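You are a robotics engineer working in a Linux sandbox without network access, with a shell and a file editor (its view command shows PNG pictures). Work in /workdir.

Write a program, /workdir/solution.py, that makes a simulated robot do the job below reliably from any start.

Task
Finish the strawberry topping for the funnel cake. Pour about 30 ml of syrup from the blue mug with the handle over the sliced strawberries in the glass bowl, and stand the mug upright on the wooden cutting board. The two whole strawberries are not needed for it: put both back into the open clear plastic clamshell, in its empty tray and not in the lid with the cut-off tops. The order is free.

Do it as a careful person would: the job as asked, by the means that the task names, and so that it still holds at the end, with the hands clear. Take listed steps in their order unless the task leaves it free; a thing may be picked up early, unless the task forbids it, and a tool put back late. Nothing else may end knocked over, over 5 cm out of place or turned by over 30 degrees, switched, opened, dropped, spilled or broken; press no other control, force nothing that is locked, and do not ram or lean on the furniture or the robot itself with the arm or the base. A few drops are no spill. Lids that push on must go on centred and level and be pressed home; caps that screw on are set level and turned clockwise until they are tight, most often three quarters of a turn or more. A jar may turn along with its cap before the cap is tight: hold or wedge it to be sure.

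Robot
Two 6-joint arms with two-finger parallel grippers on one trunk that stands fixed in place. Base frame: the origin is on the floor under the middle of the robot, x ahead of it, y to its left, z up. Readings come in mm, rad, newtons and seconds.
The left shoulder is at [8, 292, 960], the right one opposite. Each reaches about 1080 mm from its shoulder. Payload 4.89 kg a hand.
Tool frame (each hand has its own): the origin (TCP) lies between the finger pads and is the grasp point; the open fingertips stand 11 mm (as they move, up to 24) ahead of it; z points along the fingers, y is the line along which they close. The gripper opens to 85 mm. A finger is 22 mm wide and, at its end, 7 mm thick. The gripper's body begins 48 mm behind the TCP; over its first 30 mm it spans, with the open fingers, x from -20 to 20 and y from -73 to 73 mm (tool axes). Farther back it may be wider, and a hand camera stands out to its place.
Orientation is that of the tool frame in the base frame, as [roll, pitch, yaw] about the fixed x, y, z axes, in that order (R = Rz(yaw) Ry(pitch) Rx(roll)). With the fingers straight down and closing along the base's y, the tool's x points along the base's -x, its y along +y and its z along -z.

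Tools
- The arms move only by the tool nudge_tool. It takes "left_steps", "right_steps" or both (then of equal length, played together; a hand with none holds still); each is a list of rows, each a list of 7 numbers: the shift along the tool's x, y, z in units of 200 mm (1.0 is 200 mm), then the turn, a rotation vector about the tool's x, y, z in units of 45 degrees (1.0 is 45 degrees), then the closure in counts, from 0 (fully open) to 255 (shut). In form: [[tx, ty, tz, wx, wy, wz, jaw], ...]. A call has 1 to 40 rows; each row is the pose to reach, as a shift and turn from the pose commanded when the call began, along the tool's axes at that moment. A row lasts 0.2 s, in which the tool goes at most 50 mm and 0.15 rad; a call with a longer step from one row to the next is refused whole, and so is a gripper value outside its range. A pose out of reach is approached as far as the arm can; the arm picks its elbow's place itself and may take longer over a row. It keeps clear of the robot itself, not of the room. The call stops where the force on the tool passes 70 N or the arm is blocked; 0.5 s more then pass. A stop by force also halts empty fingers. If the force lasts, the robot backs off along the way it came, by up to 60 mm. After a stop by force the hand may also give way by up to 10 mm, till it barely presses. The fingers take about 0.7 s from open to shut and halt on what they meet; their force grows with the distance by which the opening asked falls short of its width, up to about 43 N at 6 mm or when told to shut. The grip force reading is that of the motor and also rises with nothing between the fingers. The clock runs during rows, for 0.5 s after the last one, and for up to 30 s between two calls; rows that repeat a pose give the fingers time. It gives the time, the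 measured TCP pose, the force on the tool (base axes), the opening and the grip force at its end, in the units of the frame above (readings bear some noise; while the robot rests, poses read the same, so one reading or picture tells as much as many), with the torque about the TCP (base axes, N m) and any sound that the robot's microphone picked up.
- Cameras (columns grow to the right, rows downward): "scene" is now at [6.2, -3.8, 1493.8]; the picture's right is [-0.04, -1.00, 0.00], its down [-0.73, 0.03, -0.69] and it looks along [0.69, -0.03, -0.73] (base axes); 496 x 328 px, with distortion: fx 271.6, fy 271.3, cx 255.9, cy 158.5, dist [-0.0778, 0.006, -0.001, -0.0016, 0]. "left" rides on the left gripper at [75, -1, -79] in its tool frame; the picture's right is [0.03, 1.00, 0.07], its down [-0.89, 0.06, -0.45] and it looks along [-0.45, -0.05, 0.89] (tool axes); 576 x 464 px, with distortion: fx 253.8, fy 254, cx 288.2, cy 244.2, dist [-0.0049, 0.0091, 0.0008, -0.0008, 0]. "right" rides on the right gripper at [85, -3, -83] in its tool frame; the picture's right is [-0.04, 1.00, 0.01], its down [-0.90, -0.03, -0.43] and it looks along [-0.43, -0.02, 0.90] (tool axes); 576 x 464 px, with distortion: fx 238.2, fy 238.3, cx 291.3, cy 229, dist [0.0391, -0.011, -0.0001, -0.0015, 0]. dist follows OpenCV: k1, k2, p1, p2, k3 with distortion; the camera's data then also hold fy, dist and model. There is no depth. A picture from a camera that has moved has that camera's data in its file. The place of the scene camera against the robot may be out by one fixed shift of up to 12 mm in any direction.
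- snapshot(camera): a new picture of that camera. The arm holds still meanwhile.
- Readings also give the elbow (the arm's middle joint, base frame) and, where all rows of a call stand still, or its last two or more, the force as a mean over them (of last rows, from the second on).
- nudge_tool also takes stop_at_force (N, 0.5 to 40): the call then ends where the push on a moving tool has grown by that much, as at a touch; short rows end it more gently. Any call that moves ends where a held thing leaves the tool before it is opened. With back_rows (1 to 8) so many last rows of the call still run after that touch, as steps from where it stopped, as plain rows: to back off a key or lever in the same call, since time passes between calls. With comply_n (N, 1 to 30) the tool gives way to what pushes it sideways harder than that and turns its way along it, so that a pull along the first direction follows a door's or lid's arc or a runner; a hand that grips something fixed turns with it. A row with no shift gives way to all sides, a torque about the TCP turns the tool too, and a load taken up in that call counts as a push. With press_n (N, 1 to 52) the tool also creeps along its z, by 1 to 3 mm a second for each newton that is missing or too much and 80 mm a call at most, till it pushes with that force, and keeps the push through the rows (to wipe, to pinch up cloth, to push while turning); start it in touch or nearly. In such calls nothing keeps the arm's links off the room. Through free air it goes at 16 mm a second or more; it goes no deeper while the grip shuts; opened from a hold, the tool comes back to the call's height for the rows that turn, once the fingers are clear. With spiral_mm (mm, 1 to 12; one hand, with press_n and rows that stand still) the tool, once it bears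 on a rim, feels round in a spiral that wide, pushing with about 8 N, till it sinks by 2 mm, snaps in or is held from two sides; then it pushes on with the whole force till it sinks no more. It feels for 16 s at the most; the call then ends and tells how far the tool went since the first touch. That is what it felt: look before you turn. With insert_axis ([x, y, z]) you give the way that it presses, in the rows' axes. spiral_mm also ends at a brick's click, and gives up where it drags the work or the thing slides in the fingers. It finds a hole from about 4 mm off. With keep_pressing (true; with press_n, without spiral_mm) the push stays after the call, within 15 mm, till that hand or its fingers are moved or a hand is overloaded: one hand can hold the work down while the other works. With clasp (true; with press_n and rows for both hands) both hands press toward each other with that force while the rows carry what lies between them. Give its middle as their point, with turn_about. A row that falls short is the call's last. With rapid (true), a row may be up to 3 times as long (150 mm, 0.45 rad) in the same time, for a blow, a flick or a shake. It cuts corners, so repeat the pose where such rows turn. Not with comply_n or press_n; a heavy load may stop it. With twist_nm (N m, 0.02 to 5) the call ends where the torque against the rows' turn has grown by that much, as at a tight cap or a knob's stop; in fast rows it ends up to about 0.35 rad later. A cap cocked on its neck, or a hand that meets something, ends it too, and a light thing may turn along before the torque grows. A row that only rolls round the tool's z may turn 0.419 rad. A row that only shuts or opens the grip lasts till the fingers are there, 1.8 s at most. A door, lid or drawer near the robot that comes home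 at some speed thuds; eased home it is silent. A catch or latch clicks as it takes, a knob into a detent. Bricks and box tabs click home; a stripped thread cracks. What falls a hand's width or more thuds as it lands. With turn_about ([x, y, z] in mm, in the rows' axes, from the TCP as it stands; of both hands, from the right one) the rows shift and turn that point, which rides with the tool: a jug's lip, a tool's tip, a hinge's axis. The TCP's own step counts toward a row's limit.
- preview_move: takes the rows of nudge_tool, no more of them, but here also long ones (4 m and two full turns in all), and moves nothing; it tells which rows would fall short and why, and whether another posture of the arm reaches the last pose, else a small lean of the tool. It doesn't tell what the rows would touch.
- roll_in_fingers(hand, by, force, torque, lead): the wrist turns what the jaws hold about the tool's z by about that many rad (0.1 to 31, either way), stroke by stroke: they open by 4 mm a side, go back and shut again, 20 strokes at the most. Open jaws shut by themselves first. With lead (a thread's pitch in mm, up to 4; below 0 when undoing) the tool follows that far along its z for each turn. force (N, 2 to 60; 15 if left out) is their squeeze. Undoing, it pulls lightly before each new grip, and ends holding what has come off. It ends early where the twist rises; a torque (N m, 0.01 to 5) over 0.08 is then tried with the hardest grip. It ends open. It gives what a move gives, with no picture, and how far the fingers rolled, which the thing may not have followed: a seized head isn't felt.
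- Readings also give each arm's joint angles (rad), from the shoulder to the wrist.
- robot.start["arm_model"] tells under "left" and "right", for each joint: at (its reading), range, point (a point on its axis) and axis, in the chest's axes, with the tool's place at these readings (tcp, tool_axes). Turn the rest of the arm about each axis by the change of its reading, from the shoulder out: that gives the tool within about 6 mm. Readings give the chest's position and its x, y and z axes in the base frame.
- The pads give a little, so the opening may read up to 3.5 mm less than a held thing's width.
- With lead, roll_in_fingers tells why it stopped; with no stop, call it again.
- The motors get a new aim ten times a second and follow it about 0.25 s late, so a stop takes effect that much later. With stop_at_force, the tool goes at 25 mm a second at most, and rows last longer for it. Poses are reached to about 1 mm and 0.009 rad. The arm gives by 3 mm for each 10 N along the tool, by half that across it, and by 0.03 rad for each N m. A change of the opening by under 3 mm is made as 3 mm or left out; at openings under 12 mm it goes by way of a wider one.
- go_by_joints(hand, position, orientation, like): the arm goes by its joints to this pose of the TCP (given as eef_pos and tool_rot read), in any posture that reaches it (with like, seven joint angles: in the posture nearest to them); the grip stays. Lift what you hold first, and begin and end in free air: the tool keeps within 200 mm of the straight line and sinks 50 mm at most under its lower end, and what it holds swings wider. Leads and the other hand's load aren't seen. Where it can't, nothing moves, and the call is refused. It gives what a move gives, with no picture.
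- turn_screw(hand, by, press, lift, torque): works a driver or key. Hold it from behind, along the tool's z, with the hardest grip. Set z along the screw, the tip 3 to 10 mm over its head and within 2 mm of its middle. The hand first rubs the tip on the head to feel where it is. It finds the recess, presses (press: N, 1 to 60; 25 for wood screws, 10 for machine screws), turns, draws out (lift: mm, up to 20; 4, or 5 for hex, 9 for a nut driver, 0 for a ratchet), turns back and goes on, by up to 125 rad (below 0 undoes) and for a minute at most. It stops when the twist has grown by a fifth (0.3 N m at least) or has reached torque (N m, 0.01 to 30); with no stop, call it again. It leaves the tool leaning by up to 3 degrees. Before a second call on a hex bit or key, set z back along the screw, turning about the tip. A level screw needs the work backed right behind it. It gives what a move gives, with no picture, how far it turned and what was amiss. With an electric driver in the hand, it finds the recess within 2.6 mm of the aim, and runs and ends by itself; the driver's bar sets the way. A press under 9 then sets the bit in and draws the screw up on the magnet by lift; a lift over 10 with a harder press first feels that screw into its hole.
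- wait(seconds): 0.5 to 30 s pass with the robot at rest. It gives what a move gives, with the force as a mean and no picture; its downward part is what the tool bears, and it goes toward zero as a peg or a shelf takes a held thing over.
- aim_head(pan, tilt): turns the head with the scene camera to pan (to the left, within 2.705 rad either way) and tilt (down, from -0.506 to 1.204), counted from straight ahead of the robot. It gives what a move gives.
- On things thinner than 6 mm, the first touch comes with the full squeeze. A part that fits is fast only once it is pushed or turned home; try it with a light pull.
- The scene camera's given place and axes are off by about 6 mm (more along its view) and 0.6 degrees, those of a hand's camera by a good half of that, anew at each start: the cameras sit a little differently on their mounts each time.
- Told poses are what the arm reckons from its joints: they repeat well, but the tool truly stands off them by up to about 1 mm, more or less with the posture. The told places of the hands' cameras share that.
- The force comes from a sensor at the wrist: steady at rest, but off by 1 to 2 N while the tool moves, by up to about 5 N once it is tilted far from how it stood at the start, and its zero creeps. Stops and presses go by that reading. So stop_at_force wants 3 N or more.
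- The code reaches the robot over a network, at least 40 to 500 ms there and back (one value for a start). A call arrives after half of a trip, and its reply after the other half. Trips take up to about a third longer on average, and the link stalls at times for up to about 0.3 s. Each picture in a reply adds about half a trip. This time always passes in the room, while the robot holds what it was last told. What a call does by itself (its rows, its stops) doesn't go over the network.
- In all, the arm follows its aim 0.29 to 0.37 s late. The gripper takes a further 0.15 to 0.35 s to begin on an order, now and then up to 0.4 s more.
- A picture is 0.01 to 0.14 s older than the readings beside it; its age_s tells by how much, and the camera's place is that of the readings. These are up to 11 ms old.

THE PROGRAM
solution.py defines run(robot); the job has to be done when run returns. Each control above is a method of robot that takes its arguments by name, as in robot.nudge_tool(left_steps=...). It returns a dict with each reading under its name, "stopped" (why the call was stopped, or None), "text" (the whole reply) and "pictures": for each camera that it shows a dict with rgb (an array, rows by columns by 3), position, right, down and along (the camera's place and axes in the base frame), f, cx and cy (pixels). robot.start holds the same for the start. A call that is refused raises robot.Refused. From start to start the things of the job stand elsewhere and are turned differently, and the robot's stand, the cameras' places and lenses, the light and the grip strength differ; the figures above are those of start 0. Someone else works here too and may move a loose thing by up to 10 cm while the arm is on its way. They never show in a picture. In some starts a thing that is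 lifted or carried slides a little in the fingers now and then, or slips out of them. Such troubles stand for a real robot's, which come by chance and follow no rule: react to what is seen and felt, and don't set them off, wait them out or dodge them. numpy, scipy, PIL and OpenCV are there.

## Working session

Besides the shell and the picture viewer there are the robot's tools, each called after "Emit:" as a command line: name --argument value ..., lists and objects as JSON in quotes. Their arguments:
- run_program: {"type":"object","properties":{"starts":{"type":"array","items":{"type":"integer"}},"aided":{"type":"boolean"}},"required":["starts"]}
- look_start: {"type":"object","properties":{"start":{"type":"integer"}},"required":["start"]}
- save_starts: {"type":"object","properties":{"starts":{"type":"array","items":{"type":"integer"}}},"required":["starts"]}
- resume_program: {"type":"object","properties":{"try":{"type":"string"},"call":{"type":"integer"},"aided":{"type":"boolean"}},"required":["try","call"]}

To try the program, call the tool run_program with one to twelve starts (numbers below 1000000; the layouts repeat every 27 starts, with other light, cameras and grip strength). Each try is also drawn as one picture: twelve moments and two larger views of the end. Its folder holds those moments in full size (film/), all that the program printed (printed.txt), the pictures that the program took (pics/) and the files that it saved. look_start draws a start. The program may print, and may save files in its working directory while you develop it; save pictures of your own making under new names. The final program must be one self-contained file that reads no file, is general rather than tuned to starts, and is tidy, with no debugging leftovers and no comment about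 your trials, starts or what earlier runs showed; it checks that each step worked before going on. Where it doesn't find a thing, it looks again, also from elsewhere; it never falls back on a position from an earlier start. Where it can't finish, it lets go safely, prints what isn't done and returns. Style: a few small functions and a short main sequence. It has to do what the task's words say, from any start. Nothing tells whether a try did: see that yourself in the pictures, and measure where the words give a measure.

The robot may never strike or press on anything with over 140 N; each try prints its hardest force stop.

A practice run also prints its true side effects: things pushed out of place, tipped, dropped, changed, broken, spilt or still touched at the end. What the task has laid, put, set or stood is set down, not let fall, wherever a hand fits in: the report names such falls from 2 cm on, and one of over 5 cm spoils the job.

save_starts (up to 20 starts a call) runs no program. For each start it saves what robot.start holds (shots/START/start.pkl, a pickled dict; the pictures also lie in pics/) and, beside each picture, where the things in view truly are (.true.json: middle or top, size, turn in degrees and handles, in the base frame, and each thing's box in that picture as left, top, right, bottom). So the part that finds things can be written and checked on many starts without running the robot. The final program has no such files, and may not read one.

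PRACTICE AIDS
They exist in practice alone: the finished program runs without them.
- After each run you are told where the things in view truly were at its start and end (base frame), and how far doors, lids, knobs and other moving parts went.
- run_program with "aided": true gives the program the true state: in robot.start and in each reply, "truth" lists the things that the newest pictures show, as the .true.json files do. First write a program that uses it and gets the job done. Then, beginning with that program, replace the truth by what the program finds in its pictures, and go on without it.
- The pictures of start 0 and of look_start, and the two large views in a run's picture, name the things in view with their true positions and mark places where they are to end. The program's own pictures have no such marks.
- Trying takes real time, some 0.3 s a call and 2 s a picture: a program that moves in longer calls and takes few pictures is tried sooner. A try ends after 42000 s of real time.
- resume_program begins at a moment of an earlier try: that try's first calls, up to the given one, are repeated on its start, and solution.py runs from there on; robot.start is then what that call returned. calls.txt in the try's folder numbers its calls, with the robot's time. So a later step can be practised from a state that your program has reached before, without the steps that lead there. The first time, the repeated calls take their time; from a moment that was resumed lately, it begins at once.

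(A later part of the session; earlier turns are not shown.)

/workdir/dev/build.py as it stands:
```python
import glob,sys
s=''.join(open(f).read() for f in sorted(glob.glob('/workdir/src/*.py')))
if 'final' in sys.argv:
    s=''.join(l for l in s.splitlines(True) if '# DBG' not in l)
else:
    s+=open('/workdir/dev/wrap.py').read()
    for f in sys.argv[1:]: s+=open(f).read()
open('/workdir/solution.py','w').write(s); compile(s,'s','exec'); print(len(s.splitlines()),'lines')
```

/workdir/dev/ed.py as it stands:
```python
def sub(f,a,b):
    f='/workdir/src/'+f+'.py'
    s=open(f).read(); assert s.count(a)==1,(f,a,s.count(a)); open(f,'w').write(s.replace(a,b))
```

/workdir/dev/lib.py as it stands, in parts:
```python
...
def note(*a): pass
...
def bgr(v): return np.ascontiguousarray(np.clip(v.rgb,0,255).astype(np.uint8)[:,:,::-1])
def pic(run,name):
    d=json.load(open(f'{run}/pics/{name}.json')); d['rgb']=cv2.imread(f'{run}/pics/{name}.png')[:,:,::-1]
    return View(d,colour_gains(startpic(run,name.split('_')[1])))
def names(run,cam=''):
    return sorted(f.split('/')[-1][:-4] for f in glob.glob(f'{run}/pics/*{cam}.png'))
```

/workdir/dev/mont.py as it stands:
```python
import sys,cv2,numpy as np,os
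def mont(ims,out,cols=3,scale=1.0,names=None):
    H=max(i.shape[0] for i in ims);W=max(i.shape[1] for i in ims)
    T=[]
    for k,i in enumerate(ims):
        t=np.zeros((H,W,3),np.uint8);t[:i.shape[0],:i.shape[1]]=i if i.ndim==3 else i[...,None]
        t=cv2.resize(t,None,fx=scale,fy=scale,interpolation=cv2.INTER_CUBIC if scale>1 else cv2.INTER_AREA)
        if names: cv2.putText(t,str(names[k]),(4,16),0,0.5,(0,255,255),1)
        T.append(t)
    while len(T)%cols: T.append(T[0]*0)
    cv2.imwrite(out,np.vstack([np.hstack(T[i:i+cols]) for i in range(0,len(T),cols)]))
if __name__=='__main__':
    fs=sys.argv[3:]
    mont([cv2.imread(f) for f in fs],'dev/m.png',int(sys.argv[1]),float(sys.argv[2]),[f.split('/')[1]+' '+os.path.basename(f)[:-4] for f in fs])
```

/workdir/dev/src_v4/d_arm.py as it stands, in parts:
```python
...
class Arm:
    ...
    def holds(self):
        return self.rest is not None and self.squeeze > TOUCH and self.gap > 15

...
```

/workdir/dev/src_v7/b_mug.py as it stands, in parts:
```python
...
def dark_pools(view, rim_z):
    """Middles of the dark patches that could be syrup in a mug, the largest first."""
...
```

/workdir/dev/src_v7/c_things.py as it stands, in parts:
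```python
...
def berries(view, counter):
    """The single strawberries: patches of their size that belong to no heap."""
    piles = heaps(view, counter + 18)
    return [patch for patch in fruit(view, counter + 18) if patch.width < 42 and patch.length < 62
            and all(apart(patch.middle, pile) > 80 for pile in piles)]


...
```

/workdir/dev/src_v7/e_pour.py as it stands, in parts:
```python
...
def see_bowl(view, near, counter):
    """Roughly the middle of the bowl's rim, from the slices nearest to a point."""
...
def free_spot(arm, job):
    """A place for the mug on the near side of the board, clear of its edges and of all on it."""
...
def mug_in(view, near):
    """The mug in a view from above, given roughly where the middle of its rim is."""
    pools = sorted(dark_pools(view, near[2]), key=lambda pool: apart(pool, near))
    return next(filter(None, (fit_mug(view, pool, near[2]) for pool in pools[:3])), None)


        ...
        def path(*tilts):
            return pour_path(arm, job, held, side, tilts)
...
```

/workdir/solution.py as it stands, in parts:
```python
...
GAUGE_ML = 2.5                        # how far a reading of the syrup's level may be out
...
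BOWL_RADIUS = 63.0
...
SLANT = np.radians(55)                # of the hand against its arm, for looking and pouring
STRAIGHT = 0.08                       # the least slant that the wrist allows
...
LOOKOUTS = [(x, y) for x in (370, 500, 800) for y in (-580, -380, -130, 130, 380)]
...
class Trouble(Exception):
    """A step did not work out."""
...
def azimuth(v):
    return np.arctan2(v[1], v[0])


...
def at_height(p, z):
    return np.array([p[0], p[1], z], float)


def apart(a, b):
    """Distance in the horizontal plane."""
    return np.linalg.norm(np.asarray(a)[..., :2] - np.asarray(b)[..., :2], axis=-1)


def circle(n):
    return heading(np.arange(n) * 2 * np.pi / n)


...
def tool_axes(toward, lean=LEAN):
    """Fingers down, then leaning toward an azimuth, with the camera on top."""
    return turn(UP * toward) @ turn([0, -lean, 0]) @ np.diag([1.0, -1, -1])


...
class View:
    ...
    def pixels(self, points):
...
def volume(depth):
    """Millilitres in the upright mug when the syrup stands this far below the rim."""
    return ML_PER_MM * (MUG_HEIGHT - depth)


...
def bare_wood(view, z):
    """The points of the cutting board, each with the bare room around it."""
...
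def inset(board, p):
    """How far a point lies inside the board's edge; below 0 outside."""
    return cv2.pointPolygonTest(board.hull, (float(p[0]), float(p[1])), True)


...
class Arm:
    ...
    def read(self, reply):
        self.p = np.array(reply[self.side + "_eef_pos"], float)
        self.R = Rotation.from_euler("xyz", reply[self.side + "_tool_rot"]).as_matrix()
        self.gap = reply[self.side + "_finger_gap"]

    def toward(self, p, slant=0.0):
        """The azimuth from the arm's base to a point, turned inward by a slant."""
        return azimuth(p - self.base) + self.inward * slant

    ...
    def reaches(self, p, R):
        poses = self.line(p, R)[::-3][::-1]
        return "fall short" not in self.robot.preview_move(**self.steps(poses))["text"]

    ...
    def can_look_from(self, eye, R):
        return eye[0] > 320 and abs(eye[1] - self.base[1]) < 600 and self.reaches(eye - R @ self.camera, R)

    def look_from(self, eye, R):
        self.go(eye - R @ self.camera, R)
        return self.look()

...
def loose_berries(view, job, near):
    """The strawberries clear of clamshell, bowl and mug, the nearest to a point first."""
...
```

View /workdir/dev/m.png

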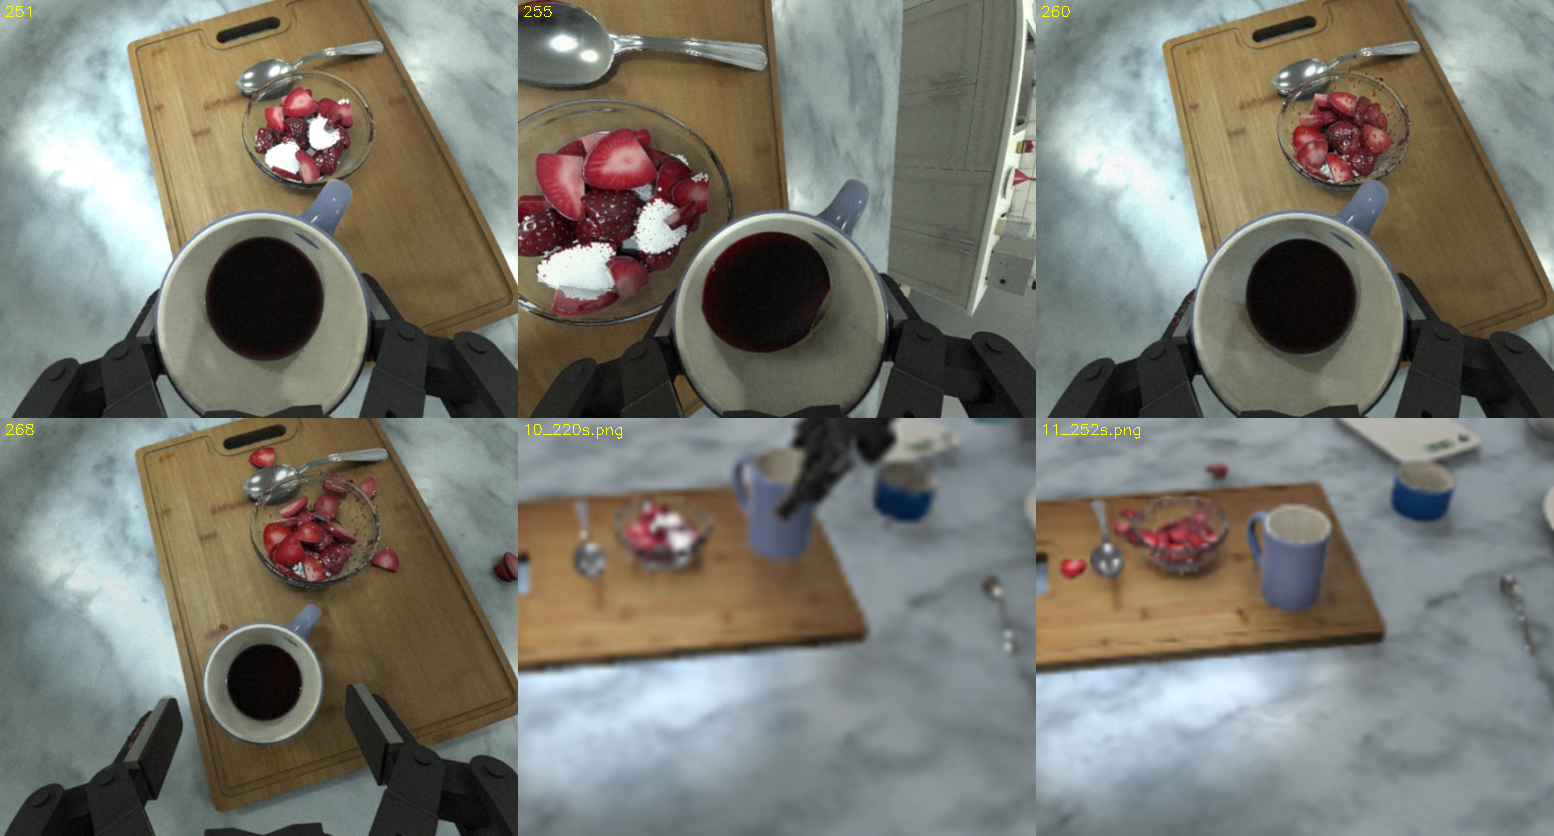

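```bash
cd /workdir && grep -n "DBG" src/*.py | cut -c1-170; grep -n "can_look_from" src/*.py dev/x[67].py
```

```text
src/b_mug.py:96:    note('fit_mug', top, np.degrees(axis[:2]), round(depth, 2), close[:len(rim)].sum(), close[len(rim):].sum())  # DBG
src/c_things.py:63:    note('board', boards[0].middle, boards[0].width, boards[0].length, room.max())  # DBG
src/c_things.py:97:    note('rim', near + [i - slack, j - slack, 0])  # DBG
src/c_things.py:113:    note('tray score', scores.max(), rival)  # DBG
src/d_arm.py:21:        self.squeeze = reply[self.side + "_gripper_force"]  # DBG
src/d_arm.py:29:        note('pinches', np.array(forces))  # DBG
src/d_arm.py:52:            note(self.side, 'at', self.p, 'err', self.p - poses[k:k + 40][-1][0], self.gap, self.squeeze, reply[self.side + '_joint angles'], reply[self.s
src/d_arm.py:78:        note(self.side, 'jaw', np.array([gap]), self.gap, self.squeeze)  # DBG
src/e_pour.py:45:    note('counter', counter, 'spot', spot)  # DBG
src/e_pour.py:70:            note('pool', pool)  # DBG
src/e_pour.py:107:    note('camera error', error)  # DBG
src/e_pour.py:139:    note('grip', top - grip.top, np.degrees(sag), 'ml', volume(mug.depth))  # DBG
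src/e_pour.py:147:    note('bowl', bowl, bowl - job.bowl)  # DBG
src/e_pour.py:211:        note('bowl at ready', 'side', side, 'brim', np.degrees(ready + 0.15), 'tilt', np.degrees(tilt))  # DBG
src/f_pack.py:10:    note('in hand', between_pads.mean())  # DBG
src/f_pack.py:31:                note('tray', tray.middle, np.degrees(azimuth(tray.axes[:, 0])), [(b.middle, b.area, b.width, b.length) for b in tray.berries])  # DBG
src/f_pack.py:42:            note('heap', heap)  # DBG
src/f_pack.py:63:            note('seen berry', seen.middle, seen.area, seen.width, seen.length)  # DBG
src/f_pack.py:89:    note('berry', berry.middle, berry.width, berry.length, np.degrees(berry.along), 'slant', best, cost(best))  # DBG
src/f_pack.py:100:    note('pinch', upright, width, np.degrees(askew) % 180)  # DBG
src/f_pack.py:161:                note('option', (spot - tray.middle) @ tray.axes, np.degrees(leans[0]), lift, options[-1][0])  # DBG
src/f_pack.py:226:            note('TROUBLE', trouble)  # DBG
src/d_arm.py:85:    def can_look_from(self, eye, R):
src/d_arm.py:98:                if self.can_look_from(eye, R):
src/e_pour.py:71:            if arm.can_look_from(eye, R):
src/f_pack.py:65:            if arm.can_look_from(eye, R):
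```

```bash
cd /workdir && cat > dev/t64.py <<'E'
from lib import *
# candidates that the old limits hid, in all survey pictures
for run in sorted(glob.glob('runs/03[13]_*')):
    seen=set()
    for n in names(run):
        if 'scene' in n or n.startswith('000'): continue
        d=json.load(open(f'{run}/pics/{n}.json')); e=np.array(d['position'])
        if not 1300<e[2]<1335: continue
        key=(n[4:],*np.round(e[:2]/50),*np.round(np.array(d['right'])*2))
        if key in seen: continue
        seen.add(key)
        v=pic(run,n); z=e[2]-420
        if 'left' in n: c=[b.middle for b in berries(v,z)]; by=420
        else: c=dark_pools(v,z+95); by=-420
        c=[p[:2].round() for p in c if p[0]<=320 or abs(p[1]-by)>=600]
        if c: print(run[5:],n,c)
E
python3 dev/t64.py 2>&1 | sed 's/array//g' | cut -c1-200
```

```text
031_start220 005_right [([1255.,  305.])]
031_start220 016_right [([ 211., -324.]), ([ 111., -324.]), ([ 221., -355.])]
031_start224 005_right [([1048.,  236.])]
031_start224 016_right [([ 171., -374.])]
031_start230 005_right [([1101.,  222.])]
031_start231 005_right [([800., 259.])]
031_start232 035_left [([ 645., -191.])]
031_start232 228_right [([808., 403.]), ([925., 320.])]
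031_start244 005_right [([631., 318.])]
031_start244 027_right [([ 283., -341.])]
031_start245 005_right [([1113.,  214.])]
031_start245 016_right [([ 163., -334.])]
031_start248 005_right [([686., 294.])]
033_start17 016_right [([ 289., -563.])]
033_start18 005_right [([759., 308.])]
033_start20 016_right [([ 116., -355.])]
033_start20 031_left [([ 619., -225.])]
033_start20 128_left [([ 621., -221.])]
033_start20 132_left [([ 620., -223.])]
033_start20 135_left [([ 623., -221.])]
033_start20 146_left [([ 617., -221.])]
033_start20 149_left [([ 618., -218.])]
033_start20 157_left [([ 618., -220.])]
033_start20 161_left [([ 621., -218.])]
033_start20 164_left [([ 615., -223.])]
033_start20 167_left [([ 616., -223.])]
033_start20 433_right [([ 218., -641.])]
033_start21 005_right [([917., 235.])]
033_start21 025_left [([ 827., -257.])]
033_start22 005_right [([885., 218.])]
033_start22 016_right [([ 267., -446.]), ([ 109., -177.]), ([  12., -364.]), ([ 106., -379.])]
033_start22 214_right [([  36., -349.]), ([ 141., -406.])]
033_start23 016_right [([ 268., -546.])]
033_start24 031_left [([260.,  74.])]
033_start24 133_left [([261.,  73.])]
033_start24 137_left [([268.,  79.])]
033_start24 140_left [([261.,  71.])]
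033_start24 154_left [([263.,  71.])]
033_start24 434_right [([ 68., -84.])]
033_start25 217_right [([ 318., -268.])]
033_start26 005_right [([652., 310.])]
033_start26 016_right [([ 240., -361.])]
```

```bash
cd /workdir && sed -n 80,102p src/d_arm.py; sed -n 64,78p src/e_pour.py; sed -n 58,72p src/f_pack.py; sed -n 215,232p src/f_pack.py
```

```text
    def look(self):
        view = View(self.robot.snapshot(camera=self.side)["pictures"][self.side], self.gains)
        view.eye -= self.R @ self.camera_error
        return view

    def can_look_from(self, eye, R):
        return eye[0] > 320 and abs(eye[1] - self.base[1]) < 600 and self.reaches(eye - R @ self.camera, R)

    def look_from(self, eye, R):
        self.go(eye - R @ self.camera, R)
        return self.look()

    def survey(self, counter, first):
        """Views from high above, beginning nearest to a point; a second slant shows what the fingers hid."""
        for x, y in sorted(LOOKOUTS, key=lambda place: apart(place, first)):
            eye = np.array([x, y, counter + 420])
            for slant in (SLANT, STRAIGHT):
                R = tool_axes(self.toward(eye, slant))
                if self.can_look_from(eye, R):
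                    yield self.look_from(eye, R)

    def set_down(self, opening):
        """Lowers the thing in the hand onto its resting place, lets go and rises."""

def find_mug(arm, job):
    rim = job.counter + MUG_HEIGHT
    for view in arm.survey(job.counter, job.mug.top if job.mug else (500, -380)):
        for pool in dark_pools(view, rim):
            eye, R = at_height(pool, rim + 210), tool_axes(arm.toward(pool, SLANT))
            note('pool', pool)  # DBG
            if arm.can_look_from(eye, R):
                mug = mug_in(arm.look_from(eye, R), at_height(pool, rim))
                if mug:
                    return mug
    raise Trouble("no upright mug with syrup is in sight")


def look_around(arm, job):

def find_berry(arm, job):
    """A strawberry outside the clamshell, and a view from straight above it."""
    for survey in arm.survey(job.counter, (500, 130)):
        for seen in loose_berries(survey, job, survey.eye):
            note('seen berry', seen.middle, seen.area, seen.width, seen.length)  # DBG
            eye, R = at_height(seen.middle, job.counter + 230), tool_axes(arm.toward(seen.middle, SLANT))
            if arm.can_look_from(eye, R):
                view = arm.look_from(eye, R)
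                for berry in loose_berries(view, job, eye)[:1]:
                    if apart(berry.middle, eye) < 40:
                        return berry, view
    raise Trouble("no further strawberry is in sight")



def attempt(step, arm, job, tries=5):
    """Repeats a step till it has worked, takes the arm out of the way and tells whether it has."""
    done = False
    while tries and not done:
        tries -= 1
        try:
            step(arm, job)
            done = True
        except (Trouble, arm.robot.Refused) as trouble:
            print("Trouble:", trouble)
            note('TROUBLE', trouble)  # DBG
            let_go(arm)
    arm.park()
    return done


def run(robot):
```

```bash
cd /workdir && python3 - <<'E'
import sys; sys.path.insert(0,'dev')
from ed import sub
sub('d_arm','''    def can_look_from(self, eye, R):
        return eye[0] > 320 and abs(eye[1] - self.base[1]) < 600 and self.reaches(eye - R @ self.camera, R)

''','')
sub('d_arm','''    def survey(self, counter, first):
        """Views from high above, beginning nearest to a point; a second slant shows what the fingers hid."""
        for x, y in sorted(LOOKOUTS, key=lambda place: apart(place, first)):
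            eye = np.array([x, y, counter + 420])
            for slant in (SLANT, STRAIGHT):
                R = tool_axes(self.toward(eye, slant))
                if self.can_look_from(eye, R):
                    yield self.look_from(eye, R)
''','''    def views_from(self, eye):
        """Views straight down from a point, if in reach; a second slant shows what the fingers hid."""
        for slant in (SLANT, STRAIGHT):
            R = tool_axes(self.toward(eye, slant))
            if self.reaches(eye - R @ self.camera, R):
                yield self.look_from(eye, R)

    def faces(self, p):
        """Whether a point lies on this arm's part of the counter."""
        return p[0] > 270 and abs(p[1] - self.base[1]) < 600

    def survey(self, counter, first):
        """Views from high above, beginning nearest to a point."""
        for place in sorted(filter(self.faces, LOOKOUTS), key=lambda place: apart(place, first)):
            yield from self.views_from(at_height(place, counter + 420))
''')
sub('e_pour','''    for view in arm.survey(job.counter, job.mug.top if job.mug else (500, -380)):
        for pool in dark_pools(view, rim):
            eye, R = at_height(pool, rim + 210), tool_axes(arm.toward(pool, SLANT))
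            note('pool', pool)  # DBG
            if arm.can_look_from(eye, R):
                mug = mug_in(arm.look_from(eye, R), at_height(pool, rim))
                if mug:
                    return mug
    raise Trouble("no upright''','''    for survey in arm.survey(job.counter, job.mug.top if job.mug else (500, -380)):
        for pool in filter(arm.faces, dark_pools(survey, rim)):
            note('pool', pool)  # DBG
            for view in arm.views_from(at_height(pool, rim + 210)):
                mug = mug_in(view, at_height(pool, rim))
                if mug:
                    return mug
    raise NotFound("no upright''')
sub('f_pack','''            eye, R = at_height(seen.middle, job.counter + 230), tool_axes(arm.toward(seen.middle, SLANT))
            if arm.can_look_from(eye, R):
                view = arm.look_from(eye, R)
                for berry in loose_berries(view, job, eye)[:1]:
                    if apart(berry.middle, eye) < 40:
                        return berry, view
    raise Trouble(''','''            for view in arm.views_from(at_height(seen.middle, job.counter + 230)):
                for berry in loose_berries(view, job, view.eye)[:1]:
                    if apart(berry.middle, view.eye) < 40:
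                        return berry, view
    raise NotFound(''')
sub('f_pack','raise Trouble("the clamshell is not in sight")','raise NotFound("the clamshell is not in sight")')
sub('e_pour','raise Trouble("the cutting board is not in sight")','raise NotFound("the cutting board is not in sight")')
sub('a_head','''    """A step did not work out."""
''','''    """A step did not work out."""


class NotFound(Trouble):
    """A thing was looked for from everywhere, in vain."""
''')
sub('f_pack','''    while tries and not done:
        tries -= 1
        try:''','''    while tries > 0 and not done:
        try:''')
sub('f_pack','''            note('TROUBLE', trouble)  # DBG
''','''            note('TROUBLE', trouble)  # DBG
            tries -= 3 if isinstance(trouble, NotFound) else 1
''')
# handle clearance
sub('a_head','''MUG_GLAZE = 38.4''','''MUG_HANDLE = 33.0                     # how far it stands out
MUG_GLAZE = 38.4''')
sub('e_pour','- BOWL_RADIUS - 15)','- BOWL_RADIUS - MUG_HANDLE)')
# gauge from in-hand views only
sub('a_head','''ENOUGH_ML = 25.0 ''','''ENOUGH_ML = 26.0 ''')
sub('a_head','''GAUGE_ML = 2.5                        # how far a reading of the syrup's level may be out
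''','')
sub('e_pour','''and sees that it is upright and how much it holds."""''','''and sees that it is upright."""''')
sub('e_pour','''    job.syrup = volume(job.mug.depth)
''','')
sub('e_pour','ENOUGH_ML - GAUGE_ML:','ENOUGH_ML:')
E
python3 dev/build.py final && grep -n "def stand_mug" -A38 solution.py
cat > dev/t65.py <<'E'
from lib import *
exec(open('/workdir/src/e_pour.py').read())
B={17:(865,-35),18:(808,-105),19:(851,-271),20:(843,-255),21:(845,-244),22:(882,-199),23:(894,-39),24:(690,-166),25:(854,-171),26:(900,-106)}
Z={17:919,18:916,19:920,20:911,21:913,22:917,23:911,24:916,25:923,26:908}
arm=SimpleNamespace(toward=lambda p,s=0: azimuth(p-np.array([60,-420,0]))+s)
ims=[]
for s in B:
    run=f'runs/033_start{s}'
    n=[n for n in names(run,'right') if abs(json.load(open(f'{run}/pics/{n}.json'))['position'][2]-Z[s]-460)<6 and n[:3]!='000'][-1]
    v=pic(run,n); job=SimpleNamespace(board=bare_wood(v,Z[s])); job.bowl=see_bowl(v,job.board.middle,Z[s]-18)
    p=free_spot(arm,job)
    print(s,n,p.round(),'to bowl',apart(p,B[s]).round(),'inset',round(inset(job.board,p)))
    im=bgr(v); cv2.polylines(im,[v.pixels(p+39*circle(40)).astype(np.int32)],True,(0,255,0)); uv=v.pixels(job.board.middle)
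    ims.append(cv2.getRectSubPix(im,(300,200),tuple(map(float,uv))))
mont(ims,'dev/m.png',4,1.3)
E
python3 dev/t65.py
```

```text
988 lines
721:def stand_mug(arm, job, held):
722-    """Stands the mug on its spot, and sees that it is upright."""
723-    top, toward = job.spot + MUG_HEIGHT * UP, arm.toward(job.bowl, SLANT)
724-    arm.rest = mug_pose(held, top, toward)
725-    arm.set_down(85)
726-    arm.go(top + 42 * UP - 20 * heading(toward), tool_axes(toward))
727-    job.mug, _ = see_mug(arm, top)
728-    if abs(job.mug.top[2] - top[2]) > 8 or job.mug.axis[2] < np.cos(0.1):
729-        job.spot = None
730-        raise Trouble("the mug does not stand flat on the board")
731-
732-
733-def serve_syrup(arm, job):
734-    """pour the syrup and stand the mug on the board"""
735-    find_board(arm, job)
736-    job.mug = find_mug(arm, job)
737-    if job.spot is None or apart(job.spot, job.mug.top) > 25:
738-        job.spot = free_spot(arm, job)
739-    grip = pick_mug(arm, job)
740-    if not job.portions:
741-        job.full = job.syrup
742-    carry_to_bowl(arm, job, grip)
743-    held = check_grip(arm, grip)
744-    job.bowl = glass_rim(held.view, check_bowl(held.view, job))
745-    for _ in range(3):
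746-        if held.firm and job.full - job.syrup < ENOUGH_ML:
747-            pour(arm, job, held)
748-            held = check_grip(arm, grip)
749-            job.syrup = held.syrup
750-            check_bowl(held.view, job)
751-    stand_mug(arm, job, held)
752-    if job.full - job.syrup < ENOUGH_ML:
753-        raise Trouble(f"only {job.full - job.syrup:.0f} ml are poured so far")
754-    print(f"Poured {job.full - job.syrup:.0f} ml; the mug stands on the board.")
755-
756-
757-# ---------------------------------------------------------------- packing the strawberries
758-
759-def look_past_berry(arm):
17 220_right [ 780. -182.  919.] to bowl 170.0 inset 79
18 216_right [ 715. -251.  916.] to bowl 173.0 inset 78
19 223_right [ 728. -384.  920.] to bowl 167.0 inset 65
20 430_right [ 739. -389.  911.] to bowl 169.0 inset 78
21 287_right [ 727. -364.  913.] to bowl 168.0 inset 71
22 210_right [ 775. -339.  917.] to bowl 176.0 inset 79
23 213_right [ 818. -193.  911.] to bowl 172.0 inset 80
24 431_right [ 577. -285.  916.] to bowl 164.0 inset 78
25 213_right [ 754. -313.  923.] to bowl 174.0 inset 79
26 217_right [ 812. -248.  908.] to bowl 168.0 inset 79
```

View /workdir/dev/m.png

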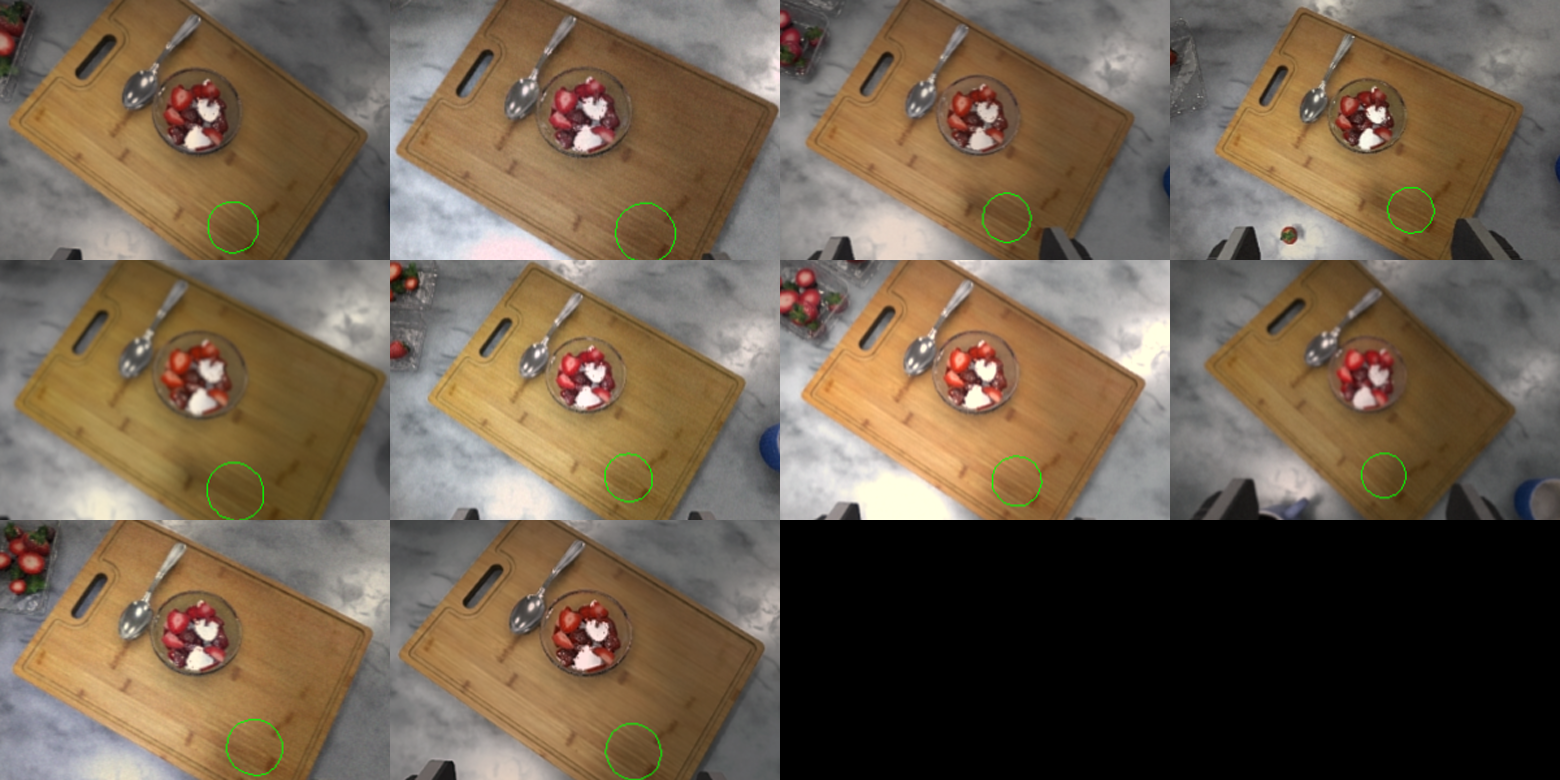

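```bash
cd /workdir && python3 dev/build.py final && cp solution.py dev/solution_final_v8.py && cp -r src dev/src_v8 && grep -n "can_look_from\|GAUGE_ML" solution.py; ls runs | sed 's/.*start//' | sort -n | uniq | tr '\n' ' '
```

```text
988 lines
3 5 13 17 18 19 20 21 22 23 24 25 26 27 28 29 30 31 33 34 35 36 37 38 39 40 41 42 43 54 55 56 57 58 59 61 63 64 65 66 67 68 82 83 85 111 114 116 122 123 124 137 138 162 163 164 165 167 169 171 172 173 174 176 178 189 190 191 193 195 196 197 198 199 202 203 204 205 216 217 218 219 220 221 222 223 224 225 226 227 228 229 230 231 232 243 244 245 248 253 257 259 273 
```

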